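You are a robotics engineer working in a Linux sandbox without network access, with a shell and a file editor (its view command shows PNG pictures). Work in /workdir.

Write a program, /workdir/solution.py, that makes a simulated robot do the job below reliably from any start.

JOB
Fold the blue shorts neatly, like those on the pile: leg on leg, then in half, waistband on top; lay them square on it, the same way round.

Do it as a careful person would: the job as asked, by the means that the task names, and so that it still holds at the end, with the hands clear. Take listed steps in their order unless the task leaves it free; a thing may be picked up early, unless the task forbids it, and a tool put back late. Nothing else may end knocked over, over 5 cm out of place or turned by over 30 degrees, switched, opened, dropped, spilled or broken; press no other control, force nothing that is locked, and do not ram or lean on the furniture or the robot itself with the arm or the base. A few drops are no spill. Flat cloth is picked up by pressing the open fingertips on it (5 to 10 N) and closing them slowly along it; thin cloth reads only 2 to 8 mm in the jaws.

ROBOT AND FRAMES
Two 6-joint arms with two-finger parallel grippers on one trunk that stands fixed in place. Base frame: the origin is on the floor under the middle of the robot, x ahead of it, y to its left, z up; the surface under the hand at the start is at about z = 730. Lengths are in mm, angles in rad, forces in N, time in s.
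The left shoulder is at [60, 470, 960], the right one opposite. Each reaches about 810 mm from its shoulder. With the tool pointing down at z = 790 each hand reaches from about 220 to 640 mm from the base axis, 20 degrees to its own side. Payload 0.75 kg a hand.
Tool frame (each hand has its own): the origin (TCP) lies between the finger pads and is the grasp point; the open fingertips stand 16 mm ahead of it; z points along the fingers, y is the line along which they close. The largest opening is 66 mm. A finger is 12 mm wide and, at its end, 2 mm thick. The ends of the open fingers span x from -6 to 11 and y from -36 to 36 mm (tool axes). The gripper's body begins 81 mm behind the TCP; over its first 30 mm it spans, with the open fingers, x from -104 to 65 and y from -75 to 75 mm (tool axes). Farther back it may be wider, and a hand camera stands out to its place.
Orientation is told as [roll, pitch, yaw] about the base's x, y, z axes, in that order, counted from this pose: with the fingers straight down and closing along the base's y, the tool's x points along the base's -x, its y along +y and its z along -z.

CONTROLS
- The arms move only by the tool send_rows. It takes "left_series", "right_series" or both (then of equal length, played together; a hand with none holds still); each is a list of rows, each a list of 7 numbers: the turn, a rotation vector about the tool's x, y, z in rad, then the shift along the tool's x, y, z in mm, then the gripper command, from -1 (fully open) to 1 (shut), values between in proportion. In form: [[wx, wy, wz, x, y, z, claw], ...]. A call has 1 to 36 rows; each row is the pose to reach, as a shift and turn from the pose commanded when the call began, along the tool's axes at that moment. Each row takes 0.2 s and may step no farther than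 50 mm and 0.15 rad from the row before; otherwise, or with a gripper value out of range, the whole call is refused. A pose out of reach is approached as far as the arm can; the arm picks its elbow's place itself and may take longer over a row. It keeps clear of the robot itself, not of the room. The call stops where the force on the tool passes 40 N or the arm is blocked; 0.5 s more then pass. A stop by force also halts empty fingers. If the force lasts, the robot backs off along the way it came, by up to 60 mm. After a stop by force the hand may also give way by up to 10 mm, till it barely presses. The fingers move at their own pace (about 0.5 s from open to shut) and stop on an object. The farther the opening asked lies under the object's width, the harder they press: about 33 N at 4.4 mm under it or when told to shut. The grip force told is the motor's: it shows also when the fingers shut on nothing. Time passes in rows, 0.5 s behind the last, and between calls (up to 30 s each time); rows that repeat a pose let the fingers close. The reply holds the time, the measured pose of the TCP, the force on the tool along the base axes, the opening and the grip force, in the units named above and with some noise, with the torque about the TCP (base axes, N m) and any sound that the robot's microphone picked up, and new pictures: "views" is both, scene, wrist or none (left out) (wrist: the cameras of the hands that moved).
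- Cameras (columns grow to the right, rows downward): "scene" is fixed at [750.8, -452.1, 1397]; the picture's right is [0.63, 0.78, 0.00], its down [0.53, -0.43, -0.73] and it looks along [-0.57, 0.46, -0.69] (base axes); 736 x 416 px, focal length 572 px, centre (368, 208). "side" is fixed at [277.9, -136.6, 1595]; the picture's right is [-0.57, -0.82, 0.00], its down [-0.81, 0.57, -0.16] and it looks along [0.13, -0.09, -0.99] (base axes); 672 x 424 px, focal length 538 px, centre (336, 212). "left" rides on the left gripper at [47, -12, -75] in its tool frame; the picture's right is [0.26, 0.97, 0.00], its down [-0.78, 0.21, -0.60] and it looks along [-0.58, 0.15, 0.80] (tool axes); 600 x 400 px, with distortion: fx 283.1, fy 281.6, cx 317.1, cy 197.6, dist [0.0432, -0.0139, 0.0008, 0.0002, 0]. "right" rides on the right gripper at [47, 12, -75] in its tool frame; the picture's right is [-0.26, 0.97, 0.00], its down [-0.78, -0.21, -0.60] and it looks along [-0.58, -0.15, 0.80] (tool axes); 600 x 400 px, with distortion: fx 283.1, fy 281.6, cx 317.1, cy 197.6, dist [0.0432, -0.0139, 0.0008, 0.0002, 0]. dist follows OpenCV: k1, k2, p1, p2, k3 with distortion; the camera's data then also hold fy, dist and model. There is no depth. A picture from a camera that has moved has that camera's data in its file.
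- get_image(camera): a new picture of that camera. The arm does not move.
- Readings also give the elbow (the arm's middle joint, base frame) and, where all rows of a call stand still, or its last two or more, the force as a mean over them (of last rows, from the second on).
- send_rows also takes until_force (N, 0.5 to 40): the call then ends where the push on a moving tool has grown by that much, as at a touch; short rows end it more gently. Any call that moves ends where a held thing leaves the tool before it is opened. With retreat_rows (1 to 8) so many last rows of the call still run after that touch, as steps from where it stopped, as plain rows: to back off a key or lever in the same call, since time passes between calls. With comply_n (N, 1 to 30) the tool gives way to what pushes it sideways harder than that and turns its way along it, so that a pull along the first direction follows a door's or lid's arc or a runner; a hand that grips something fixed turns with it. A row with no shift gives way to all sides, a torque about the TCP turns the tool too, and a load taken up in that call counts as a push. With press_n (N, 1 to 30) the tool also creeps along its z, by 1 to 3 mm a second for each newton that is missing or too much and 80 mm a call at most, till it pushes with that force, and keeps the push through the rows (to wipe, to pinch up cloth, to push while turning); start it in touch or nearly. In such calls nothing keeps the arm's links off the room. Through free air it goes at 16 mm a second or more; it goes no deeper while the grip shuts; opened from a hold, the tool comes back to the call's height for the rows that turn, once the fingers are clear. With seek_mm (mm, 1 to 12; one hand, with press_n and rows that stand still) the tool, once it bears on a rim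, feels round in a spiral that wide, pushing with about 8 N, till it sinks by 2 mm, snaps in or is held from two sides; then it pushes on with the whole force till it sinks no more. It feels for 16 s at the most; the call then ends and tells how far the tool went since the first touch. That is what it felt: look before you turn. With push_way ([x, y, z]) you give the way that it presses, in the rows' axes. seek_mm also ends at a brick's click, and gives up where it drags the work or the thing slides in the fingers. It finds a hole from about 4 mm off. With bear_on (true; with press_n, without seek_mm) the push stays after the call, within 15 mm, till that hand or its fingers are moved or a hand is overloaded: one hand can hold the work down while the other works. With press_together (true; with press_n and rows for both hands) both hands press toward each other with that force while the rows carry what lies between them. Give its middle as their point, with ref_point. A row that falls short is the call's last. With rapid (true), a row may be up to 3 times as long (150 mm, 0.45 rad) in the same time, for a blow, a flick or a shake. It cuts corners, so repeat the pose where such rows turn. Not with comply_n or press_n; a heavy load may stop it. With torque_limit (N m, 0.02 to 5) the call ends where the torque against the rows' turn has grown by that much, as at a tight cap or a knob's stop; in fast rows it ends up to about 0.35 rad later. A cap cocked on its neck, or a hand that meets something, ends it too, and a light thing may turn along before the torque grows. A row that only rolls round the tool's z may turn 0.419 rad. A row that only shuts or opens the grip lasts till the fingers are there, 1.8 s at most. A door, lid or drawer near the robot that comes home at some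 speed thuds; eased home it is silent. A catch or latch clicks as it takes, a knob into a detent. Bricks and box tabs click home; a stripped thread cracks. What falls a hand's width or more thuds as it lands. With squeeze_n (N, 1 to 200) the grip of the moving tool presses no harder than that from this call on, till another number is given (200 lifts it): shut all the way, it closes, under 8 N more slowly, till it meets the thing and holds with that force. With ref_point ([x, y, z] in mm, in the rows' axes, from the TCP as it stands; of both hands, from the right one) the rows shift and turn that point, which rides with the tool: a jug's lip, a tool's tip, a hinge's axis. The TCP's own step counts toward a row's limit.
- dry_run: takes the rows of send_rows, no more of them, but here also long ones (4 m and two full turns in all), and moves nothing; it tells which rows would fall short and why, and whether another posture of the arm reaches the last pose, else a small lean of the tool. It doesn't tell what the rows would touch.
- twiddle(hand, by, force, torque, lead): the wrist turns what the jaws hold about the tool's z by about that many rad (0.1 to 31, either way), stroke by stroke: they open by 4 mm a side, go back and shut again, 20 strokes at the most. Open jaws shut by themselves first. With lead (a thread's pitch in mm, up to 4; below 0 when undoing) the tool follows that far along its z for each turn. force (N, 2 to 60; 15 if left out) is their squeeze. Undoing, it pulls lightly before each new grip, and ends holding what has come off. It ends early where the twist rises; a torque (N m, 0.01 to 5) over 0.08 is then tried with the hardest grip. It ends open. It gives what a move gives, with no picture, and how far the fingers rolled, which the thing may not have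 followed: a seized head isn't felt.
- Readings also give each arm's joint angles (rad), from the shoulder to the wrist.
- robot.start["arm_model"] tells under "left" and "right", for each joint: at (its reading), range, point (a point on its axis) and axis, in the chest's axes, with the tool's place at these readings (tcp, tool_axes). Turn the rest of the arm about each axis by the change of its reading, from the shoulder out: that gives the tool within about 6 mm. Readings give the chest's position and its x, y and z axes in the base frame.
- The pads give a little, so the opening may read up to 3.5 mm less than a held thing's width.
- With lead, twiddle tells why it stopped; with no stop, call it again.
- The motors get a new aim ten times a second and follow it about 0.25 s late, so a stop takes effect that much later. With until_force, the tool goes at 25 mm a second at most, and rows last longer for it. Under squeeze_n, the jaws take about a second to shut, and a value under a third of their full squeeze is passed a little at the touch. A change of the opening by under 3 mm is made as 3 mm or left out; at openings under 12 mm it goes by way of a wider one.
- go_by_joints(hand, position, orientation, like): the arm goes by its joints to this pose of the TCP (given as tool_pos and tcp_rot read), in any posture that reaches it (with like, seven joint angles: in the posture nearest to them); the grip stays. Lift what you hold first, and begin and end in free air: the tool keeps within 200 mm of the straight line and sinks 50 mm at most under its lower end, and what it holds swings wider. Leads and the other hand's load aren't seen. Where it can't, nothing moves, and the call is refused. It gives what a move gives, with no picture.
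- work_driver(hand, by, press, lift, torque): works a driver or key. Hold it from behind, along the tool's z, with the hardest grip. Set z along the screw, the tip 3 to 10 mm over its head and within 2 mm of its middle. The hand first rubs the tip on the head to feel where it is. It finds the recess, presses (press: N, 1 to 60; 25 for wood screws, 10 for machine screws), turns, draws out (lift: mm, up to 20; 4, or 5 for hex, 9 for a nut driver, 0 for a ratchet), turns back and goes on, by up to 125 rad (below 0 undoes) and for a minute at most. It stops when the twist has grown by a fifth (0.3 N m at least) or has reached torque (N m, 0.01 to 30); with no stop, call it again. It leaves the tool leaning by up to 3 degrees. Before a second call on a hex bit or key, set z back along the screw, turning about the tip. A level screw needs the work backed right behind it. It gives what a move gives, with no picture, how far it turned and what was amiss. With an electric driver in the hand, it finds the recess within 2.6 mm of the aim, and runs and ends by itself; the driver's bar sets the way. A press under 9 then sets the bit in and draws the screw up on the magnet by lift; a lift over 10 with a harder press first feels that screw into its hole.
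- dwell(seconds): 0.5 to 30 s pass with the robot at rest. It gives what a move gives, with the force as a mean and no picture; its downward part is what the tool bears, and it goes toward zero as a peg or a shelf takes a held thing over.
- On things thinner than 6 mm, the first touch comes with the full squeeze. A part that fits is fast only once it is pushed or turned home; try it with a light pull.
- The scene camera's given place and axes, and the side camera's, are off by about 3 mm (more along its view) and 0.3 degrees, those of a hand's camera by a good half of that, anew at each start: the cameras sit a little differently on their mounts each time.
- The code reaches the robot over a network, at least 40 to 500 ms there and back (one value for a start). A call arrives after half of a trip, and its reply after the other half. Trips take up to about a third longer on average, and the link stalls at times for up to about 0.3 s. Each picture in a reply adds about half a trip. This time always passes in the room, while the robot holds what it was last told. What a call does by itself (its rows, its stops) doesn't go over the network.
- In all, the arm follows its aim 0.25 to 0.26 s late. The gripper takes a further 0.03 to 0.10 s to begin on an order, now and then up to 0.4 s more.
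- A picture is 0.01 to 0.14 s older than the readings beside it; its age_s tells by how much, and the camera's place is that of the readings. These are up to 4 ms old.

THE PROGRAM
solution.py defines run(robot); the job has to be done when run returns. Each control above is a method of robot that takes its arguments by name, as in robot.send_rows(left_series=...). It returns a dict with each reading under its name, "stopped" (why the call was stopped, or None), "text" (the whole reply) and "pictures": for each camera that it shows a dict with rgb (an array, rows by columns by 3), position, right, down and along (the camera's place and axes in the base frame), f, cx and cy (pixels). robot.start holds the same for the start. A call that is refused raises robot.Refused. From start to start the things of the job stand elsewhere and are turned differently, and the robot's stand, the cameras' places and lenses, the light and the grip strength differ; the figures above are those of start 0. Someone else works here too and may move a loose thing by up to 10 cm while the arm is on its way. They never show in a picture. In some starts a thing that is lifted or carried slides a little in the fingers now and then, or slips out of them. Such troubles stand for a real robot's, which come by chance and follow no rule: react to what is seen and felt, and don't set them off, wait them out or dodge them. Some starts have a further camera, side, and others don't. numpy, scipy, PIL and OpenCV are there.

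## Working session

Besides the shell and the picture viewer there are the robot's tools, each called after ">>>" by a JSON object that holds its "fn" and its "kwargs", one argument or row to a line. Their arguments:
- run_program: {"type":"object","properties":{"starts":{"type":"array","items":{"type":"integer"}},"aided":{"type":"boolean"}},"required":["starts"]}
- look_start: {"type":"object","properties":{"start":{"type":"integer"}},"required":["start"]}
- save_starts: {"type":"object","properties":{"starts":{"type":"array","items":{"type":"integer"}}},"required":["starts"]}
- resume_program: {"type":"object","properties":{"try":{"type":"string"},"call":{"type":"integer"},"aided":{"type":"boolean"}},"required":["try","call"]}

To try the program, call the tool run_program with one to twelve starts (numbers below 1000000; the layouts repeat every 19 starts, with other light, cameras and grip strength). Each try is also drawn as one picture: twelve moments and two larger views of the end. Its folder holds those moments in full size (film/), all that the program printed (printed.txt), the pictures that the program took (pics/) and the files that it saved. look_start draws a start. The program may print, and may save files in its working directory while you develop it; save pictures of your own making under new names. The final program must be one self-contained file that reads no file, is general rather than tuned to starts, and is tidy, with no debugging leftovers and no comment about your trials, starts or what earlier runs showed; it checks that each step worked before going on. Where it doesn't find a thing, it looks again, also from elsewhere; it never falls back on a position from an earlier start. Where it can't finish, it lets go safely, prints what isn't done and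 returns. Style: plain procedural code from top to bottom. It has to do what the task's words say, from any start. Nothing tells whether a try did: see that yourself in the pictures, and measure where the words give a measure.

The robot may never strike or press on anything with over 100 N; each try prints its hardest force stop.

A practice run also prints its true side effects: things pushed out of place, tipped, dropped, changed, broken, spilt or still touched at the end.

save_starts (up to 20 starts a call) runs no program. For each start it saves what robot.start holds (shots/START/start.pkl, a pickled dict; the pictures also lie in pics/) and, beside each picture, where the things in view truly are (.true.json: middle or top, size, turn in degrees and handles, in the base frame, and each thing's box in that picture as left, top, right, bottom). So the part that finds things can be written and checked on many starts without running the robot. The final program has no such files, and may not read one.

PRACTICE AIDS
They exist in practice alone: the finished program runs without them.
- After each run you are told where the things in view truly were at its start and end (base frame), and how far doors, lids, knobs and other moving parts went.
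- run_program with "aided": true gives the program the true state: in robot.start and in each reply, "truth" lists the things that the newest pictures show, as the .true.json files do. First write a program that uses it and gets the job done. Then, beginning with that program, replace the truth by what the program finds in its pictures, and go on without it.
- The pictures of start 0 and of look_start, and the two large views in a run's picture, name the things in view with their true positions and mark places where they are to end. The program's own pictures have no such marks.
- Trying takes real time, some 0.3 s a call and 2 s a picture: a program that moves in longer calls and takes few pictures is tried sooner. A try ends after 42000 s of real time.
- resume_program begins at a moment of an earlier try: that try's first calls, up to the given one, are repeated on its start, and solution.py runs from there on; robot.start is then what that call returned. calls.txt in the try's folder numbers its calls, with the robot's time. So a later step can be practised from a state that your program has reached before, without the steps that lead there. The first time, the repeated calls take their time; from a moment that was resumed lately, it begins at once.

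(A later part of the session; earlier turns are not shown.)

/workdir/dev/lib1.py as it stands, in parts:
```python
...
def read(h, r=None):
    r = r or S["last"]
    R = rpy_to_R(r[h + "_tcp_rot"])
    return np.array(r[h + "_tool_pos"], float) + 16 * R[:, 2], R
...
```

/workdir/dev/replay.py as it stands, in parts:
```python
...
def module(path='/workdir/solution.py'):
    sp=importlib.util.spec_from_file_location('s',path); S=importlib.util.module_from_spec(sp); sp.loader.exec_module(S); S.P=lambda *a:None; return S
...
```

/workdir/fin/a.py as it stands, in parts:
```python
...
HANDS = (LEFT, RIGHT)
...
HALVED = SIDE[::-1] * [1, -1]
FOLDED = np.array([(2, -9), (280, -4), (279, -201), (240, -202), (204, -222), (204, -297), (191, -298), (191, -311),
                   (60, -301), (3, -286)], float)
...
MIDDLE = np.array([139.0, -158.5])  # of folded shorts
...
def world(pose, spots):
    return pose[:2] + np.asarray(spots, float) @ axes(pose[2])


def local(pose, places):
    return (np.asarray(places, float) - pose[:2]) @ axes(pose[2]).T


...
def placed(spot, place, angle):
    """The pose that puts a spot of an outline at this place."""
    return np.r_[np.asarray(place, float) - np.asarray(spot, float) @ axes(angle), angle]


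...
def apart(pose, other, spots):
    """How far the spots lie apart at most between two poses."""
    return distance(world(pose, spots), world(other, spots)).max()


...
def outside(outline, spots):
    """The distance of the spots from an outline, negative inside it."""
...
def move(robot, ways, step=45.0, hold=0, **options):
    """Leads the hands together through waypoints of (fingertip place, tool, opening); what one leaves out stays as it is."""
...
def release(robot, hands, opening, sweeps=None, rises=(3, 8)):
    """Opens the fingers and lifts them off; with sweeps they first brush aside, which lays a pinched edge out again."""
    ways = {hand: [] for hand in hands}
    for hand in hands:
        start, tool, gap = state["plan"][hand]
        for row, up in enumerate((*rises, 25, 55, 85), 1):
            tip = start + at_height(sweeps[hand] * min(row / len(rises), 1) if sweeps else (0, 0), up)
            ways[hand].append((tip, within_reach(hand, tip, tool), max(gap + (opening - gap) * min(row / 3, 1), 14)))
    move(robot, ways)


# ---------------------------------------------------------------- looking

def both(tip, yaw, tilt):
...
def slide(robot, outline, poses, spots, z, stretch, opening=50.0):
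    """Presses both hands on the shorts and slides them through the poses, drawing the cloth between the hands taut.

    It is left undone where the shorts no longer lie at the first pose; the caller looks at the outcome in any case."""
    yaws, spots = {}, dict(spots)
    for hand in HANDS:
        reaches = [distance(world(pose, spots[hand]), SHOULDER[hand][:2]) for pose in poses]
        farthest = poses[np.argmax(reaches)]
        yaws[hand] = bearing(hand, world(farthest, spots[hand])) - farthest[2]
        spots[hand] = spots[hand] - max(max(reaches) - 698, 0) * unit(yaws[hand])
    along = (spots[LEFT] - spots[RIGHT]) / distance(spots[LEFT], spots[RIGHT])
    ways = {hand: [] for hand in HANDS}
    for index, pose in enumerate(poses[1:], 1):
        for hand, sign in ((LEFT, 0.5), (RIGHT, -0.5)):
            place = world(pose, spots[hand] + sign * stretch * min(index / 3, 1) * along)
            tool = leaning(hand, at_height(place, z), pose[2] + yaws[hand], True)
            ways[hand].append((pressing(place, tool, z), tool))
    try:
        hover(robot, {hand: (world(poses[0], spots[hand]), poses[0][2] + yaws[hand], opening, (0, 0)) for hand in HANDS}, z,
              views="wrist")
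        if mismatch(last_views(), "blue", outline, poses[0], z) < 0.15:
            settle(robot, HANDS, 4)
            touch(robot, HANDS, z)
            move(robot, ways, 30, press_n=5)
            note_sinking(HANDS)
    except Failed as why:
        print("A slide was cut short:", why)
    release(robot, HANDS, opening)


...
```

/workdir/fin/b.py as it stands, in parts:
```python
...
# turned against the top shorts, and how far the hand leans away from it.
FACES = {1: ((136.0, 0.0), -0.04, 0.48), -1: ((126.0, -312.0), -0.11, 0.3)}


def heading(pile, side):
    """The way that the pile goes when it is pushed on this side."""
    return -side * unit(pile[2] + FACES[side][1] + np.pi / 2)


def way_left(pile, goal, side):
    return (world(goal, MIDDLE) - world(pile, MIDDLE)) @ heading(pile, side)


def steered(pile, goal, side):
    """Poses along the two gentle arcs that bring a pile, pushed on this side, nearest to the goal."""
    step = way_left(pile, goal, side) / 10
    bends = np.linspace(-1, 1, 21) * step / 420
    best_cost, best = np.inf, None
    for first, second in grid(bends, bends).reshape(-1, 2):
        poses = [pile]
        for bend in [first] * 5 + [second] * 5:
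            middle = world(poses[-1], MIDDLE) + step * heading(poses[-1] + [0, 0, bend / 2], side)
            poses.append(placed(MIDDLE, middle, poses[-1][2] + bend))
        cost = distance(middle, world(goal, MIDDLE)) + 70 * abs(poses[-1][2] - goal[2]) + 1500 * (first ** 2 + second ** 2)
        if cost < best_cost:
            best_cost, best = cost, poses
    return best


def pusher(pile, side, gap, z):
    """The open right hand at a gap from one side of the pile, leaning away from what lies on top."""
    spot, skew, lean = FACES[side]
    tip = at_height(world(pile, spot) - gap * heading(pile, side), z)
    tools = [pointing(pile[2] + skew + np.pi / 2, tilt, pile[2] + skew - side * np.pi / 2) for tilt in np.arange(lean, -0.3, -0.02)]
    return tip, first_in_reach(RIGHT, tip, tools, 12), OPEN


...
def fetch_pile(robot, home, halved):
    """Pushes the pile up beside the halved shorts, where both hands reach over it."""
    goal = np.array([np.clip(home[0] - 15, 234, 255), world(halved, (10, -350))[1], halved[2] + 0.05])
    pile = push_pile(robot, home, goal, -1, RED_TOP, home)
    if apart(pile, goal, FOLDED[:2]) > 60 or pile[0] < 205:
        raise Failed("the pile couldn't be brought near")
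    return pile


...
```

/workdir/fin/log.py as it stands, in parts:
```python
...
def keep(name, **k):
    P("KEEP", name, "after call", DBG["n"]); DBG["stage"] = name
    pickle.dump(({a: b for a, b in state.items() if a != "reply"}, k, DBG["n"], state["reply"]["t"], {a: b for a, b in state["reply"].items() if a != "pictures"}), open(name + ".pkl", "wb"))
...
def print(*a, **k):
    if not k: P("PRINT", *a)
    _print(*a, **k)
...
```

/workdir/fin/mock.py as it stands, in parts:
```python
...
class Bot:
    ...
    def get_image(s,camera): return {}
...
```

```bash
cd /workdir; python - <<'EOF'
import re,glob,numpy as np
np.set_printoptions(suppress=True,precision=1,linewidth=200)
for f in sorted(glob.glob('runs/039_start*/log.txt')):
    L=open(f).read().split('\n'); out=[]
    for i,l in enumerate(L):
        if l.startswith('STROKE side -1'):
            v=[float(x) for x in re.findall(r'-?\d+\.?\d*',l)][1:]
            nx=next(m for m in L[i:] if m.startswith('PILE')); w=[float(x) for x in re.findall(r'-?\d+\.?\d*',nx)]
            out.append(f"{np.array(v[:3])}->{np.array(v[3:])} err {np.array(w)-v[3:]}")
    print(f[9:17],' | '.join(out))
EOF
```

```text
start190 [ 492.8 -611.9    4. ]->[ 451.8 -380.9   23.3] err [-0.1  4.1  0.2] | [ 451.7 -376.8   23.5]->[ 407.6 -214.3   13.1] err [-6.1  8.2  3.4]
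start192 [ 378.8 -639.9   -0.6]->[ 380.3 -386.3    9.2] err [-4.6  7.7  2. ] | [ 375.7 -378.6   11.2]->[ 381.5 -215.2    3.4] err [-2.1  9.3  1. ]
start193 [ 397.7 -562.7   -0.5]->[ 402.7 -357.     8.4] err [0.  5.8 0.5] | [ 402.7 -351.2    8.9]->[ 400.3 -217.2    6.2] err [-0.7  6.3  0.4]
start194 [ 372.9 -478.6    2.4]->[ 378.1 -319.2    5.3] err [-6.6  8.5  1.6] | [ 371.5 -310.7    6.9]->[ 377.6 -213.2    3.6] err [-2.6  8.6  0.5]
start196 [ 361.5 -573.    -0.4]->[ 381.2 -359.6    2.5] err [-7.2  8.1  2. ] | [ 374.  -351.5    4.5]->[ 384.8 -216.4    4.5] err [0.8 6.3 1.2]
start198 [ 382.4 -505.4    4.3]->[ 381.6 -332.9    7.5] err [-6.9  8.5  1.2] | [ 374.7 -324.4    8.7]->[ 379.3 -218.3    3.6] err [-1.   6.5  0. ]
start203 [ 397.1 -615.7  -10.5]->[ 411.1 -394.5   10.8] err [7.5 3.7 0.6] | [ 418.6 -390.8   11.4]->[ 404.9 -229.3    3.7] err [-3.3  2.4  2. ]
start204 [ 453.5 -618.8   -8. ]->[ 451.6 -396.4   16. ] err [-0.4  8.2  0.1] | [ 451.2 -388.2   16.1]->[ 406.9 -220.9   14.9] err [-13.9  13.    3.7]
start205 [ 393.2 -655.1   -0.4]->[ 400.  -396.     8.5] err [2.  3.9 1.2] | [ 402.  -392.1    9.7]->[ 391.9 -219.7    4.9] err [-2.3  7.1  1.8]
start206 [ 427.9 -656.4    2.1]->[ 415.4 -391.9   12.4] err [-4.3  7.9  0.8] | [ 411.1 -384.    13.2]->[ 404.4 -212.1    3.8] err [1.1 6.6 1. ]
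start207 [ 384.8 -512.    -2.2]->[ 393.2 -337.6    7.3] err [ 1.5  2.9 -0.4] | [ 394.7 -334.7    6.9]->[ 392.2 -218.5    6.1] err [ 3.8  2.6 -0.1]
start208 [ 392.2 -590.8   -9.2]->[ 412.4 -373.3    7.8] err [-3.5  4.4  1.9] | [ 408.9 -368.9    9.7]->[ 408.1 -215.9    5.6] err [-6.1  3.5  2.1]
```

```bash
cd /workdir; cat > dev/t_steer.py <<'EOF'
import sys; sys.path.insert(0,'/workdir/dev'); import replay as R, numpy as np
from scipy.optimize import least_squares
S=R.module(); globals().update({k:v for k,v in vars(S).items() if not k.startswith('__') and k!='print'})
PILES={0:(492,-614,4),1:(361,-463,-3),2:(383,-641,0),3:(404,-567,-1),4:(373,-480,2),5:(383,-555,-1),6:(362,-573,0),7:(412,-569,-10),8:(382,-509,4),9:(406,-462,3),12:(453,-583,-1),13:(397,-630,-9),14:(451,-621,-8),15:(398,-656,-1),16:(431,-660,3),18:(396,-591,-10),20:(490,-560,-8),21:(450,-470,-8)}
def steered2(pile, goal, side, W):
    step = way_left(pile, goal, side) / 10
    def path(x):
        poses=[pile]
        for bend in x[1:]:
            middle = world(poses[-1], MIDDLE) + x[0]*step*heading(poses[-1]+[0,0,bend*step/840],side)
            poses.append(placed(MIDDLE, middle, poses[-1][2]+bend*step/420))
        return poses
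    def res(x):
        end=path(x)[-1]
        return np.r_[(world(end,MIDDLE)-world(goal,MIDDLE))*[1,2], W*(end[2]-goal[2]), 2*x[1:]]
    return path(least_squares(res,np.r_[1,np.zeros(10)],bounds=([0.5]+[-1]*10,[1.5]+[1]*10)).x)
def sim(k,plan,rng):
    x,y,a=PILES[k]; home=placed(MIDDLE,(x,y),np.radians(a)); halved=np.array([231,279,0.03])
    goal = np.array([np.clip(home[0] - 15, 234, 255), world(halved, (10, -350))[1], halved[2] + 0.05]); out=[]
    pile=home
    for g,side in ((goal,-1),(home,1)):
        n=0
        for stroke in range(5):
            if way_left(pile,g,side)<14+2*stroke: break
            poses=plan(pile,g,side)
            if way_left(pile,g,side)>220: poses=poses[:7]
            e=poses[-1]; pile=placed(MIDDLE,world(e,MIDDLE)+6*heading(e,side)+rng.normal(size=2)*[3,2],e[2]+(0.02 if side<0 else 0)+0.015*rng.normal()); n+=1
        out.append((pile,n))
    f=out[0][0]; gap=outside(HALVED,local(halved,world(f,[(0,0),(100,0),(220,0),(280,0)]))).round()
    return f"{f*[1,1,57.3]} n{out[0][1]} gap{gap} ret {world(out[1][0],MIDDLE)-world(home,MIDDLE)} {57.3*(out[1][0][2]-home[2]):.0f} n{out[1][1]}"
for k in (0,12,14,7,13,16,3,20,21):
    print(k,PILES[k])
    print('   old ',sim(k,steered,np.random.default_rng(k)))
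    for W in (70,140,200): print('  ',W,sim(k,lambda p,g,s:steered2(p,g,s,W if s<0 else 70),np.random.default_rng(k)))
EOF
python dev/t_steer.py; grep -h "lead<lay_on" runs/039_start206/log.txt runs/039_start203/log.txt| cut -c1-200
```

```text
0 (492, -614, 4)
   old  [233.4 -92.8  14. ] n2 gap[54. 40. 39. 36.] ret [-2.9 -5.4] 0 n2
   70 [236.  -81.5  10.2] n2 gap[43. 36. 42. 44.] ret [-3.5 -7.2] 1 n2
   140 [239.4 -79.    9.4] n2 gap[40. 35. 43. 47.] ret [-3.5 -7.2] 1 n2
   200 [241.4 -77.9   9. ] n2 gap[39. 35. 44. 48.] ret [-3.5 -7.2] 1 n2
12 (453, -583, -1)
   old  [248.5 -71.8   8.2] n2 gap[34. 31. 42. 48.] ret [ 1.8 -5.5] 0 n2
   70 [253.5 -65.3   6.1] n2 gap[28. 29. 45. 54.] ret [ 2.2 -6.1] 2 n2
   140 [255.5 -63.1   5.3] n2 gap[26. 29. 47. 56.] ret [ 2.2 -6.1] 2 n2
   200 [254.1 -63.7   5.5] n2 gap[26. 29. 46. 56.] ret [ 2.2 -6.1] 2 n2
14 (451, -621, -8)
   old  [224.4 -94.4  14.7] n2 gap[58. 40. 32. 31.] ret [-3.9  2.1] -0 n2
   70 [231.7 -85.5  11.9] n2 gap[47. 37. 39. 39.] ret [-3.6 -0.6] 0 n2
   140 [240.8 -79.2   9.8] n2 gap[40. 35. 42. 46.] ret [-3.6 -0.6] 0 n2
   200 [245.5 -76.2   8.8] n2 gap[38. 34. 44. 49.] ret [-3.6 -0.6] 0 n2
7 (412, -569, -10)
   old  [250.3 -68.6   5.8] n2 gap[31. 33. 49. 58.] ret [-3.6 -3.7] 0 n2
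   70 [248.8 -70.    6.3] n2 gap[32. 33. 48. 56.] ret [-3.2 -4.9] 1 n2
   140 [251.6 -67.3   5.3] n2 gap[30. 32. 50. 59.] ret [-3.3 -4.9] 1 n2
   200 [252.1 -66.8   5.1] n2 gap[29. 32. 50. 60.] ret [-3.3 -4.9] 1 n2
13 (397, -630, -9)
   old  [250.8 -67.2   6.5] n2 gap[29. 30. 45. 53.] ret [ 0.5 -3.3] -0 n2
   70 [250.1 -68.    6.9] n2 gap[30. 30. 44. 52.] ret [ 1. -5.] -0 n2
   140 [251.6 -66.4   6.3] n2 gap[29. 30. 45. 54.] ret [ 1. -5.] -0 n2
   200 [251.9 -66.1   6.2] n2 gap[28. 30. 45. 54.] ret [ 1. -5.] -0 n2
16 (431, -660, 3)
   old  [255.  -65.1   5.6] n2 gap[28. 30. 47. 57.] ret [-2.  -5.7] -1 n2
   70 [255.3 -63.7   5.6] n2 gap[26. 29. 46. 55.] ret [-2.1 -5.7] -1 n2
   140 [255.8 -63.3   5.5] n2 gap[26. 29. 46. 56.] ret [-2.1 -5.7] -1 n2
   200 [255.9 -63.2   5.4] n2 gap[26. 29. 46. 56.] ret [-2.1 -5.7] -1 n2
3 (404, -567, -1)
   old  [247.3 -69.6   6.1] n2 gap[31. 33. 48. 56.] ret [ 9.2 -5.5] -0 n2
   70 [246.9 -70.9   6.6] n2 gap[33. 33. 47. 55.] ret [ 8.6 -5.5] 1 n2
   140 [249.  -68.8   5.9] n2 gap[31. 33. 49. 57.] ret [ 8.6 -5.5] 1 n2
   200 [249.5 -68.4   5.7] n2 gap[30. 33. 49. 58.] ret [ 8.6 -5.5] 1 n2
20 (490, -560, -8)
   old  [277.8 -89.7  15.9] n2 gap[55. 39. 36. 37.] ret [ 1.6 -5.2] 2 n2
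   70 [ 246.7 -130.5   27.4] n2 gap[92. 57. 28. 11.] ret [ 1.5 -6. ] 1 n2
   140 [276.7 -95.4  16.8] n2 gap[61. 43. 38. 38.] ret [ 1.2 -6. ] 2 n2
   200 [291.5 -83.2  12.7] n2 gap[50. 40. 46. 51.] ret [ 1.2 -6. ] 2 n2
21 (450, -470, -8)
   old  [310.8 -65.9   5.2] n2 gap[35. 38. 63. 78.] ret [ 1.2 -4.6] 0 n2
   70 [271.  -99.6  17.2] n2 gap[64. 46. 40. 38.] ret [ 1.4 -4.7] 1 n2
   140 [287.9 -81.6  11.2] n2 gap[48. 41. 49. 56.] ret [ 1.  -4.7] 2 n2
   200 [296.1 -74.7   8.7] n2 gap[42. 39. 54. 64.] ret [ 0.9 -4.7] 2 n2
[75] lead<lay_on_pile t=153.1 real=2653 | l [ 539  -86 1010] d=[-13  -7  -4] tilt=55 roll=-37.7 Fz=-1.1 w=3.6/32 | r [ 563 -265 1030] d=[-8 13 16] tilt=7 roll=0.9 Fz=2.2 w=7.4/10
[76] lead<lay_on_pile t=154.6 real=2686 | l [540 -81 937] d=[ 0 -1  0] tilt=47 roll=-33.5 Fz=-1.0 w=3.6/31 | r [ 559 -276  942] d=[-1  2  5] tilt=0 roll=-0.3 Fz=1.7 w=7.4/10
[77] lead<lay_on_pile t=157.4 real=2776 | l [329 -94 811] d=[13  4  1] tilt=12 roll=-10.8 Fz=2.4 w=3.6/31 | r [ 338 -297  808] d=[ 3  0 -2] tilt=2 roll=-1.5 Fz=0.3 w=7.4/10
[78] lead<lay_on_pile t=158.7 real=2827 | l [302 -96 776] d=[ 4  3 -2] tilt=8 roll=-7.7 Fz=1.4 w=3.6/30 | r [ 320 -297  781] d=[2 2 3] tilt=1 roll=0.4 Fz=2.8 w=7.4/11
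[79] lead<lay_on_pile t=159.7 real=2867 | l [299 -98 776] d=[ 1  1 -2] tilt=8 roll=-8.0 Fz=2.3 w=3.6/31 | r [ 318 -298  780] d=[0 0 2] tilt=0 roll=0.2 Fz=3.5 w=7.4/11
[77] lead<lay_on_pile t=150.4 real=2518 | l [556 -96 991] d=[  9   1 -23] tilt=56 roll=-37.5 Fz=-2.3 w=4.5/7 | r [ 585 -285 1020] d=[12 11  6] tilt=7 roll=1.3 Fz=0.0 w=7.0/13
[78] lead<lay_on_pile t=151.8 real=2553 | l [542 -97 939] d=[5 0 2] tilt=51 roll=-36.9 Fz=2.3 w=4.5/8 | r [ 564 -296  924] d=[  1   2 -13] tilt=2 roll=-0.5 Fz=1.6 w=7.0/14
[79] lead<lay_on_pile t=154.6 real=2640 | l [ 316 -119  817] d=[4 2 7] tilt=16 roll=-14.9 Fz=2.2 w=4.5/8 | r [ 338 -323  824] d=[ 0 -3 14] tilt=2 roll=-0.1 Fz=-0.3 w=7.0/14
[80] lead<lay_on_pile t=155.8 real=2687 | l [ 297 -120  782] d=[2 2 4] tilt=14 roll=-12.9 Fz=3.0 w=4.5/7 | r [ 327 -322  786] d=[6 0 8] tilt=1 roll=-0.3 Fz=3.7 w=7.0/14
[81] lead<lay_on_pile t=156.9 real=2728 | l [ 296 -122  779] d=[1 0 1] tilt=14 roll=-13.3 Fz=4.8 w=4.5/7 | r [ 322 -322  782] d=[ 2 -1  4] tilt=0 roll=-0.1 Fz=4.0 w=7.0/14
```

```bash
cd /workdir; n=0; m=0; for d in runs/*; do if ls $d/pics/*side.png >/dev/null 2>&1; then n=$((n+1)); else m=$((m+1)); echo no side $d; fi; done | tail -20; for d in shots/*; do ls $d/pics/*side.png >/dev/null 2>&1 || echo no side $d; done; cat fin/v0.py fin/v1.py; grep -h VARIANT runs/0[23]*/log.txt | sort | uniq -c | sort -rn | head -30; cat dev/build.py
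```

```text
VARIANTS = {}
VARIANTS = {9: dict(FOLD_GRIPS=((40.0, 8), (54.0, 10), (60.0, 11))), 12: dict(DRAPE=((223, 240), (203, 160), (110, 85), (50, 32), (0, 12)))}
     30 VARIANT -1 {}
      2 VARIANT 7 {}
      2 VARIANT 5 {}
      2 VARIANT 2 {}
      1 VARIANT {'src': '035_start206', 'stage': 'fetched', 'code': 'x3.py', 'BESIDE': [9]}
      1 VARIANT {'src': '035_start206', 'stage': 'fetched', 'code': 'x3.py', 'BESIDE': [-12]}
      1 VARIANT {'src': '035_start206', 'stage': 'fetched', 'code': 'x2.py', 'FOLD_GRIPS': [[46.0, -16], [54.0, 10], [60.0, 11]]}
      1 VARIANT {'src': '030_start193', 'stage': 'measured', 'code': 'x1.py', 'GO': [40, 40], 'SL': [150, -55], 'SR': [180, -262]}
      1 VARIANT {'src': '030_start193', 'stage': 'measured', 'code': 'x1.py', 'GO': [28, 44], 'SL': [215, -34], 'SR': [158, -266]}
      1 VARIANT {'src': '030_start193', 'stage': 'measured', 'code': 'x1.py', 'GO': [28, 44], 'SL': [205, -55], 'SR': [168, -264]}
      1 VARIANT {'src': '030_start193', 'stage': 'measured', 'code': 'x1.py', 'GO': [14, 22], 'SL': [205, -55], 'SR': [168, -266]}
      1 VARIANT {'src': '027_start10', 'DRAPE': [[252, 252], [238, 175], [150, 150], [85, 115], [48, 92], [18, 48], [0, 16]]}
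      1 VARIANT {'src': '027_start10', 'DRAPE': [[252, 252], [238, 175], [140, 125], [60, 75], [25, 60], [0, 16]]}
      1 VARIANT 9 {}
      1 VARIANT 9 {'FOLD_GRIPS': ((40.0, 8), (54.0, 10), (60.0, 11))}
      1 VARIANT 18 {}
      1 VARIANT 17 {}
      1 VARIANT 16 {}
      1 VARIANT 13 {}
      1 VARIANT 12 {}
      1 VARIANT 12 {'DRAPE': ((223, 240), (203, 160), (110, 85), (50, 32), (0, 12))}
      1 VARIANT 11 {}
      1 VARIANT 10 {}
      1 VARIANT 1 {}
      1 VARIANT 0 {}
import sys, pickle
K={tuple(round(v) for v in pickle.load(open(f'/workdir/shots/{i}/start.pkl','rb'))['left_tool_pos']):i for i in range(19)}
s=''.join(open(f).read() for f in sys.argv[1:]).replace('{KEYS}',repr(K))
open('/workdir/solution.py','w').write(s); compile(s,'s','exec')
```

```bash
cd /workdir; cp fin/a.py fin/a_039.py; cp fin/b.py fin/b_039.py; python - <<'EOF'
s=open('fin/b.py').read()
a=s.index('def steered'); b=s.index('def pusher')
s=s[:a]+'''def steered(pile, goal, side):
    """Poses along the gentle curve that brings a pile, pushed on this side, nearest to the goal."""
    step = way_left(pile, goal, side) / 10

    def curve(x):
        poses = [pile]
        for bend in x[1:] * step / TIGHTEST_BEND:
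            middle = world(poses[-1], MIDDLE) + x[0] * step * heading(poses[-1] + [0, 0, bend / 2], side)
            poses.append(placed(MIDDLE, middle, poses[-1][2] + bend))
        return poses

    def residuals(x):
        end = curve(x)[-1]
        return np.r_[(world(end, MIDDLE) - world(goal, MIDDLE)) * [1, 2], 160 * (end[2] - goal[2]), 2 * x[1:]]

    return curve(least_squares(residuals, np.r_[1, np.zeros(10)], bounds=([0.5] + [-1] * 10, [1.5] + [1] * 10)).x)


'''+s[b:]
s=s.replace('''-1: ((126.0, -312.0), -0.11, 0.3)}
''','''-1: ((126.0, -312.0), -0.11, 0.3)}
TIGHTEST_BEND = 420.0       # the least radius of a curve that the pile follows
''')
s=s.replace("if apart(pile, goal, FOLDED[:2]) > 60 or pile[0] < 205:","if apart(pile, goal, FOLDED[:2]) > 80 or pile[0] < 200:")
open('fin/b.py','w').write(s)
s=open('fin/a.py').read()
old='''max(gap + (opening - gap) * min(row / 3, 1), 14)))
    move(robot, ways)
'''
assert old in s
s=s.replace(old,'''max(gap + (opening - gap) * min(row / 3, 1), 14)))
    try:
        move(robot, ways)
    except Failed:      # cloth that drops from between the fingers ends the move
        move(robot, {hand: way[-1:] for hand, way in ways.items()})
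''')
old='''        print("A slide was cut short:", why)
    release(robot, HANDS, opening)'''
assert old in s
s=s.replace(old,'''        print("A slide was cut short:", why)
    release(robot, HANDS, max(opening, 28.0))''')
open('fin/a.py','w').write(s)
open('fin/noside.py','w').write('''

class Spy(Spy):
    def __init__(s, robot):
        super().__init__(robot); s.start = dict(s.start, pictures={c: p for c, p in s.start["pictures"].items() if c != "side"})
    def __getattr__(s, name):
        f = super().__getattr__(name)
        def call(**k):
            r = f(**k)
            return dict(r, pictures={c: p for c, p in r["pictures"].items() if c != "side"}) if r.get("pictures") else r
        return call
_measure = measure
def measure(robot, pile):
    r = _measure(robot, pile); robot.get_image(camera="side"); keep("measured", pile=r[0]); return r
''')
EOF
sed -i 's/names if n not in (.move., .carry., .wrapped., .go_to.))/names if n not in ("call", "play", "move", "carry", "wrapped", "go_to"))/' fin/log.py; grep -n "names if" fin/log.py | cut -c1-200
```

```text
30:    s = f"[{DBG['n']}] {'<'.join(n for n in names if n not in ("call", "play", "move", "carry", "wrapped", "go_to"))[:30]} t={r['t']:.1f} real={time.time()-DBG['t0']:.0f}" + (f" STOP={r['stopped']}
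```

```bash
cd /workdir; sed -i "s/names if n not in (\"call\", \"play\", \"move\", \"carry\", \"wrapped\", \"go_to\"))/names if n not in ('call', 'play', 'move', 'carry', 'wrapped', 'go_to'))/" fin/log.py; python dev/build.py fin/a.py fin/b.py fin/log.py fin/v0.py; V=1 python fin/mock.py 0 14 12 2>&1 | tail -30;  python fin/mock.py 1 2 3 4 5 6 7 8 9 13 15 16 18 2>&1 | tail -30; python dev/build.py fin/a.py fin/b.py fin/log.py fin/v0.py fin/noside.py
```

```text
push -1 [4, 9, 15, 20, 26, 31, 27] [ 240. -297.] [-56. 239.] 4
push -1 [26, 24, 22, 20, 18, 15, 13, 11, 8, 6, 4] [255. -64.] [-88. 401.] 4
push 1 [5, 10, 14, 17, 19, 20, 19] [ 278. -346.] [-31. 163.] 4
push 1 [20, 18, 16, 14, 13, 11, 10, 8, 7, 5, 4] [ 342. -466.] [0. 0.] 4
0 ok 228 88
push -1 [-8, -3, 2, 8, 13, 18, 23] [ 255. -285.] [ -6. 246.] -8
push -1 [23, 25, 24, 22, 19, 17, 15, 13, 10, 8, 6] [256. -69.] [-41. 408.] -8
push 1 [6, 9, 11, 12, 13, 12, 10] [ 288. -324.] [  1. 164.] -8
push 1 [11, 9, 7, 4, 2, 1, -1, -3, -5, -6, -8] [ 335. -445.] [ 0. -0.] -8
14 ok 228 88
push -1 [-1, 4, 9, 14, 19, 24, 24] [ 234. -273.] [-27. 222.] -1
push -1 [23, 21, 19, 17, 15, 13, 11, 9, 7, 5, 3] [252. -62.] [-53. 370.] -1
push 1 [3, 8, 12, 15, 16, 17, 15] [ 261. -319.] [-16. 148.] -1
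push 1 [14, 15, 15, 14, 12, 10, 8, 6, 4, 2, 0] [ 310. -425.] [-4. -0.] -1
12 ok 228 88
1 ok 224 88
2 ok 226 88
3 ok 225 88
4 ok 225 88
5 ok 226 88
6 ok 225 88
7 ok 226 88
8 ok 225 88
9 ok 225 88
13 ok 226 88
15 ok 226 88
16 ok 226 88
18 ok 226 88
```

>>> {"fn": "run_program", "kwargs": {
  "starts": [209,223,221,210,214,216,218,219,220,226,222,211],
  "aided": true
}}

```text
start 209: the program ran to its end; ended at 217 s after 104 calls; force stops 0; side effects: none; picture: runs/040_start209/film.png
truly, at the start (base frame, mm): blue shorts middle [478.0, -110.0, 733.0], its own corners (two of the hem, then the upper outer ends) [[240.0, 207.0, 736.0], [240.0, -427.0, 736.0], [720.0, -308.0, 737.0], [719.0, 85.0, 740.0]], the middle of its top edge [720.0, -110.0, 732.0], 100% lying open; folded red shorts middle [492.0, -614.0, 754.0], turned -86.0 degrees; folded grey shorts middle [485.0, -614.0, 738.0], turned -89.0 degrees; short hedge middle [405.0, 445.0, 746.0], turned -92.0 degrees
truly, at the end (base frame, mm): blue shorts middle [487.0, -600.0, 771.0], its own corners (two of the hem, then the upper outer ends) [[553.0, -762.0, 763.0], [578.0, -766.0, 769.0], [639.0, -653.0, 765.0], [642.0, -641.0, 784.0]], the middle of its top edge [631.0, -457.0, 765.0], 31% lying open; short hedge middle [405.0, 445.0, 746.0], turned -92.0 degrees; short hedge middle [457.0, 440.0, 746.0], turned -93.0 degrees; folded red shorts middle [492.0, -616.0, 754.0], turned -88.0 degrees; short hedge middle [509.0, 450.0, 746.0], turned -88.0 degrees; folded grey shorts middle [483.0, -620.0, 738.0], turned -89.0 degrees; short hedge middle [561.0, 442.0, 746.0], turned -88.0 degrees

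start 223: the program ran to its end; ended at 214 s after 93 calls; force stops 0; side effects: none; picture: runs/040_start223/film.png
truly, at the start (base frame, mm): blue shorts middle [497.0, -59.0, 733.0], its own corners (two of the hem, then the upper outer ends) [[273.0, 268.0, 737.0], [246.0, -365.0, 737.0], [730.0, -268.0, 737.0], [746.0, 125.0, 741.0]], the middle of its top edge [739.0, -69.0, 732.0], 100% lying open; folded red shorts middle [451.0, -621.0, 754.0], turned -98.0 degrees; folded grey shorts middle [445.0, -614.0, 738.0], turned -100.0 degrees
truly, at the end (base frame, mm): blue shorts middle [441.0, -598.0, 772.0], its own corners (two of the hem, then the upper outer ends) [[479.0, -778.0, 764.0], [521.0, -766.0, 770.0], [585.0, -672.0, 767.0], [588.0, -670.0, 783.0]], the middle of its top edge [607.0, -482.0, 776.0], 31% lying open; short hedge middle [405.0, 445.0, 746.0], turned -92.0 degrees; short hedge middle [457.0, 440.0, 746.0], turned -93.0 degrees; folded red shorts middle [450.0, -624.0, 754.0], turned -97.0 degrees; short hedge middle [509.0, 450.0, 746.0], turned -88.0 degrees; folded grey shorts middle [441.0, -626.0, 738.0], turned -99.0 degrees; short hedge middle [561.0, 442.0, 746.0], turned -88.0 degrees; short hedge middle [613.0, 452.0, 746.0], turned -91.0 degrees

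start 221: the program ran to its end; ended at 216 s after 92 calls; force stops 0; side effects: none; picture: runs/040_start221/film.png
truly, at the start (base frame, mm): blue shorts middle [478.0, -60.0, 733.0], its own corners (two of the hem, then the upper outer ends) [[240.0, 257.0, 736.0], [240.0, -377.0, 736.0], [720.0, -258.0, 737.0], [719.0, 135.0, 740.0]], the middle of its top edge [720.0, -60.0, 732.0], 100% lying open; folded red shorts middle [453.0, -583.0, 754.0], turned -91.0 degrees; folded grey shorts middle [445.0, -583.0, 738.0], turned -94.0 degrees
truly, at the end (base frame, mm): blue shorts middle [443.0, -567.0, 772.0], its own corners (two of the hem, then the upper outer ends) [[484.0, -732.0, 764.0], [530.0, -735.0, 766.0], [593.0, -639.0, 766.0], [588.0, -634.0, 785.0]], the middle of its top edge [603.0, -446.0, 775.0], 31% lying open; short hedge middle [405.0, 495.0, 746.0], turned -92.0 degrees; folded red shorts middle [456.0, -586.0, 754.0], turned -91.0 degrees; short hedge middle [457.0, 490.0, 746.0], turned -93.0 degrees; folded grey shorts middle [446.0, -597.0, 738.0], turned -92.0 degrees; short hedge middle [509.0, 500.0, 746.0], turned -88.0 degrees; short hedge middle [561.0, 492.0, 746.0], turned -88.0 degrees

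start 210: the program ran to its end; ended at 241 s after 105 calls; force stops 2, the hardest at 48 N; side effects: none; picture: runs/040_start210/film.png
truly, at the start (base frame, mm): blue shorts middle [420.0, 82.0, 733.0], its own corners (two of the hem, then the upper outer ends) [[181.0, 398.0, 737.0], [183.0, -236.0, 736.0], [662.0, -115.0, 737.0], [660.0, 278.0, 741.0]], the middle of its top edge [662.0, 83.0, 732.0], 100% lying open; folded red shorts middle [361.0, -463.0, 754.0], turned -93.0 degrees
truly, at the end (base frame, mm): blue shorts middle [342.0, -460.0, 772.0], its own corners (two of the hem, then the upper outer ends) [[390.0, -634.0, 764.0], [414.0, -634.0, 765.0], [491.0, -524.0, 766.0], [488.0, -521.0, 788.0]], the middle of its top edge [503.0, -333.0, 775.0], 31% lying open; folded red shorts middle [361.0, -478.0, 754.0], turned -93.0 degrees; folded grey shorts middle [354.0, -414.0, 738.0], turned -90.0 degrees; short hedge middle [357.0, 590.0, 746.0], turned -93.0 degrees; short hedge middle [305.0, 595.0, 746.0], turned -92.0 degrees
Pushing the pile was cut short: a move ended early (stopped in row 3 (right hand): the force on the tool passed its limit at 45 N (the readings are from after the stop); the commanded pose is now the measured one)
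Pushing the pile was cut short: a move ended early (stopped in row 2 (right hand): the force on the tool passed its limit at 48 N (the readings are from after the stop); the commanded pose is now the measured one)

start 214: the program ran to its end; ended at 226 s after 93 calls; force stops 0; side effects: none; picture: runs/040_start214/film.png
truly, at the start (base frame, mm): blue shorts middle [446.0, 57.0, 733.0], its own corners (two of the hem, then the upper outer ends) [[210.0, 375.0, 737.0], [207.0, -259.0, 736.0], [686.0, -143.0, 737.0], [688.0, 250.0, 741.0]], the middle of its top edge [688.0, 56.0, 732.0], 100% lying open; folded red shorts middle [383.0, -555.0, 754.0], turned -91.0 degrees; folded grey shorts middle [375.0, -555.0, 738.0], turned -93.0 degrees
truly, at the end (base frame, mm): blue shorts middle [364.0, -511.0, 770.0], its own corners (two of the hem, then the upper outer ends) [[404.0, -697.0, 770.0], [423.0, -687.0, 768.0], [502.0, -582.0, 764.0], [504.0, -596.0, 776.0]], the middle of its top edge [530.0, -402.0, 781.0], 31% lying open; folded red shorts middle [391.0, -563.0, 754.0], turned -91.0 degrees; short hedge middle [355.0, 545.0, 746.0], turned -92.0 degrees; folded grey shorts middle [382.0, -569.0, 738.0], turned -93.0 degrees; short hedge middle [563.0, 552.0, 746.0], turned -91.0 degrees
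The shorts don't lie neatly folded on the pile: their left edge is 29 mm off the pile's

start 216: the program ran to its end; ended at 220 s after 95 calls; force stops 0; side effects: none; picture: runs/040_start216/film.png
truly, at the start (base frame, mm): blue shorts middle [428.0, -60.0, 733.0], its own corners (two of the hem, then the upper outer ends) [[190.0, 257.0, 736.0], [190.0, -377.0, 736.0], [670.0, -258.0, 737.0], [669.0, 135.0, 740.0]], the middle of its top edge [670.0, -60.0, 732.0], 100% lying open; folded red shorts middle [412.0, -569.0, 754.0], turned -100.0 degrees; folded grey shorts middle [408.0, -561.0, 738.0], turned -102.0 degrees
truly, at the end (base frame, mm): blue shorts middle [392.0, -541.0, 771.0], its own corners (two of the hem, then the upper outer ends) [[422.0, -719.0, 764.0], [469.0, -710.0, 767.0], [533.0, -617.0, 763.0], [533.0, -621.0, 776.0]], the middle of its top edge [563.0, -431.0, 776.0], 32% lying open; folded red shorts middle [402.0, -569.0, 754.0], turned -98.0 degrees; short hedge middle [355.0, 495.0, 746.0], turned -92.0 degrees; short hedge middle [407.0, 490.0, 746.0], turned -93.0 degrees; folded grey shorts middle [396.0, -570.0, 738.0], turned -100.0 degrees; short hedge middle [459.0, 500.0, 746.0], turned -88.0 degrees; short hedge middle [511.0, 492.0, 746.0], turned -88.0 degrees

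start 218: the program ran to its end; ended at 204 s after 95 calls; force stops 0; side effects: none; picture: runs/040_start218/film.png
truly, at the start (base frame, mm): blue shorts middle [428.0, 40.0, 733.0], its own corners (two of the hem, then the upper outer ends) [[190.0, 357.0, 736.0], [190.0, -277.0, 736.0], [670.0, -158.0, 737.0], [669.0, 235.0, 740.0]], the middle of its top edge [670.0, 40.0, 732.0], 100% lying open; short hedge middle [407.0, 590.0, 746.0], turned -93.0 degrees; short hedge middle [511.0, 592.0, 746.0], turned -88.0 degrees; short hedge middle [459.0, 600.0, 746.0], turned -88.0 degrees; short hedge middle [355.0, 595.0, 746.0], turned -92.0 degrees; short hedge middle [563.0, 602.0, 746.0], turned -91.0 degrees; folded red shorts middle [406.0, -462.0, 754.0], turned -87.0 degrees; short hedge middle [615.0, 595.0, 746.0], turned -88.0 degrees; folded grey shorts middle [399.0, -463.0, 738.0], turned -90.0 degrees
truly, at the end (base frame, mm): blue shorts middle [393.0, -449.0, 771.0], its own corners (two of the hem, then the upper outer ends) [[451.0, -618.0, 763.0], [490.0, -614.0, 762.0], [539.0, -500.0, 763.0], [541.0, -502.0, 775.0]], the middle of its top edge [537.0, -310.0, 776.0], 31% lying open; folded red shorts middle [403.0, -466.0, 754.0], turned -88.0 degrees; folded grey shorts middle [393.0, -475.0, 738.0], turned -90.0 degrees; short hedge middle [355.0, 595.0, 746.0], turned -92.0 degrees; short hedge middle [407.0, 590.0, 746.0], turned -93.0 degrees; short hedge middle [459.0, 600.0, 746.0], turned -88.0 degrees

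start 219: the program ran to its end; ended at 216 s after 100 calls; force stops 0; side effects: none; picture: runs/040_start219/film.png
truly, at the start (base frame, mm): blue shorts middle [428.0, 40.0, 733.0], its own corners (two of the hem, then the upper outer ends) [[190.0, 357.0, 736.0], [190.0, -277.0, 736.0], [670.0, -158.0, 737.0], [669.0, 235.0, 740.0]], the middle of its top edge [670.0, 40.0, 732.0], 100% lying open; folded red shorts middle [390.0, -485.0, 754.0], turned -82.0 degrees; folded grey shorts middle [383.0, -482.0, 738.0], turned -85.0 degrees
truly, at the end (base frame, mm): blue shorts middle [377.0, -477.0, 771.0], its own corners (two of the hem, then the upper outer ends) [[435.0, -650.0, 750.0], [465.0, -643.0, 760.0], [534.0, -517.0, 754.0], [533.0, -520.0, 780.0]], the middle of its top edge [519.0, -329.0, 776.0], 32% lying open; folded red shorts middle [385.0, -488.0, 754.0], turned -83.0 degrees; folded grey shorts middle [378.0, -494.0, 738.0], turned -85.0 degrees

start 220: the program ran to its end; ended at 207 s after 94 calls; force stops 0; side effects: none; picture: runs/040_start220/film.png
truly, at the start (base frame, mm): blue shorts middle [428.0, -10.0, 733.0], its own corners (two of the hem, then the upper outer ends) [[190.0, 307.0, 736.0], [190.0, -327.0, 736.0], [670.0, -208.0, 737.0], [669.0, 185.0, 740.0]], the middle of its top edge [670.0, -10.0, 732.0], 100% lying open
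truly, at the end (base frame, mm): blue shorts middle [451.0, -470.0, 777.0], its own corners (two of the hem, then the upper outer ends) [[504.0, -679.0, 763.0], [564.0, -569.0, 763.0], [550.0, -455.0, 763.0], [578.0, -548.0, 788.0]], the middle of its top edge [552.0, -353.0, 793.0], 32% lying open; folded red shorts middle [434.0, -525.0, 754.0], turned -85.0 degrees; short hedge middle [355.0, 545.0, 746.0], turned -92.0 degrees; short hedge middle [407.0, 540.0, 746.0], turned -93.0 degrees; folded grey shorts middle [427.0, -529.0, 738.0], turned -87.0 degrees; short hedge middle [459.0, 550.0, 746.0], turned -88.0 degrees
The shorts don't lie neatly folded on the pile: their width is 29 mm off the pile's

start 226: the program ran to its end; ended at 187 s after 92 calls; force stops 0; side effects: none; picture: runs/040_start226/film.png
truly, at the start (base frame, mm): blue shorts middle [428.0, 40.0, 733.0], its own corners (two of the hem, then the upper outer ends) [[190.0, 357.0, 736.0], [190.0, -277.0, 736.0], [670.0, -158.0, 737.0], [669.0, 235.0, 740.0]], the middle of its top edge [670.0, 40.0, 732.0], 100% lying open; short hedge middle [407.0, 590.0, 746.0], turned -93.0 degrees; folded red shorts middle [385.0, -508.0, 754.0], turned -93.0 degrees; folded grey shorts middle [376.0, -505.0, 738.0], turned -96.0 degrees; short hedge middle [355.0, 595.0, 746.0], turned -92.0 degrees; short hedge middle [459.0, 600.0, 746.0], turned -88.0 degrees; short hedge middle [511.0, 592.0, 746.0], turned -88.0 degrees; short hedge middle [563.0, 602.0, 746.0], turned -91.0 degrees
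truly, at the end (base frame, mm): blue shorts middle [365.0, -486.0, 772.0], its own corners (two of the hem, then the upper outer ends) [[427.0, -655.0, 763.0], [450.0, -658.0, 758.0], [504.0, -546.0, 764.0], [509.0, -540.0, 792.0]], the middle of its top edge [513.0, -356.0, 769.0], 30% lying open; folded red shorts middle [377.0, -509.0, 754.0], turned -92.0 degrees; folded grey shorts middle [366.0, -518.0, 738.0], turned -94.0 degrees; short hedge middle [355.0, 595.0, 746.0], turned -92.0 degrees; short hedge middle [407.0, 590.0, 746.0], turned -93.0 degrees; short hedge middle [459.0, 600.0, 746.0], turned -88.0 degrees; short hedge middle [511.0, 592.0, 746.0], turned -88.0 degrees

start 222: the program ran to its end; ended at 197 s after 95 calls; force stops 0; side effects: none; picture: runs/040_start222/film.png
truly, at the start (base frame, mm): blue shorts middle [428.0, -110.0, 733.0], its own corners (two of the hem, then the upper outer ends) [[190.0, 207.0, 736.0], [190.0, -427.0, 736.0], [670.0, -308.0, 737.0], [669.0, 85.0, 740.0]], the middle of its top edge [670.0, -110.0, 732.0], 100% lying open; folded red shorts middle [397.0, -630.0, 754.0], turned -99.0 degrees; folded grey shorts middle [393.0, -622.0, 738.0], turned -102.0 degrees
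truly, at the end (base frame, mm): blue shorts middle [385.0, -612.0, 772.0], its own corners (two of the hem, then the upper outer ends) [[411.0, -790.0, 763.0], [428.0, -808.0, 756.0], [517.0, -676.0, 764.0], [525.0, -685.0, 779.0]], the middle of its top edge [547.0, -493.0, 773.0], 31% lying open; short hedge middle [355.0, 445.0, 746.0], turned -92.0 degrees; short hedge middle [407.0, 440.0, 746.0], turned -93.0 degrees; folded red shorts middle [393.0, -631.0, 754.0], turned -97.0 degrees; short hedge middle [459.0, 450.0, 746.0], turned -88.0 degrees; folded grey shorts middle [385.0, -632.0, 738.0], turned -99.0 degrees; short hedge middle [511.0, 442.0, 746.0], turned -88.0 degrees; short hedge middle [563.0, 452.0, 746.0], turned -91.0 degrees; short hedge middle [615.0, 445.0, 746.0], turned -88.0 degrees

start 211: the program ran to its end; ended at 194 s after 94 calls; force stops 0; side effects: none; picture: runs/040_start211/film.png
truly, at the start (base frame, mm): blue shorts middle [428.0, -110.0, 733.0], its own corners (two of the hem, then the upper outer ends) [[190.0, 207.0, 736.0], [190.0, -427.0, 736.0], [670.0, -308.0, 737.0], [669.0, 85.0, 740.0]], the middle of its top edge [670.0, -110.0, 732.0], 100% lying open; folded red shorts middle [383.0, -641.0, 754.0], turned -90.0 degrees; folded grey shorts middle [375.0, -642.0, 738.0], turned -93.0 degrees
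truly, at the end (base frame, mm): blue shorts middle [374.0, -631.0, 772.0], its own corners (two of the hem, then the upper outer ends) [[427.0, -808.0, 764.0], [453.0, -799.0, 746.0], [508.0, -699.0, 764.0], [514.0, -689.0, 789.0]], the middle of its top edge [522.0, -504.0, 770.0], 31% lying open; short hedge middle [355.0, 445.0, 746.0], turned -92.0 degrees; short hedge middle [407.0, 440.0, 746.0], turned -93.0 degrees; folded red shorts middle [375.0, -646.0, 754.0], turned -91.0 degrees; short hedge middle [459.0, 450.0, 746.0], turned -88.0 degrees; folded grey shorts middle [366.0, -656.0, 738.0], turned -92.0 degrees; short hedge middle [511.0, 442.0, 746.0], turned -88.0 degrees; short hedge middle [563.0, 452.0, 746.0], turned -91.0 degrees; short hedge middle [615.0, 445.0, 746.0], turned -88.0 degrees
```

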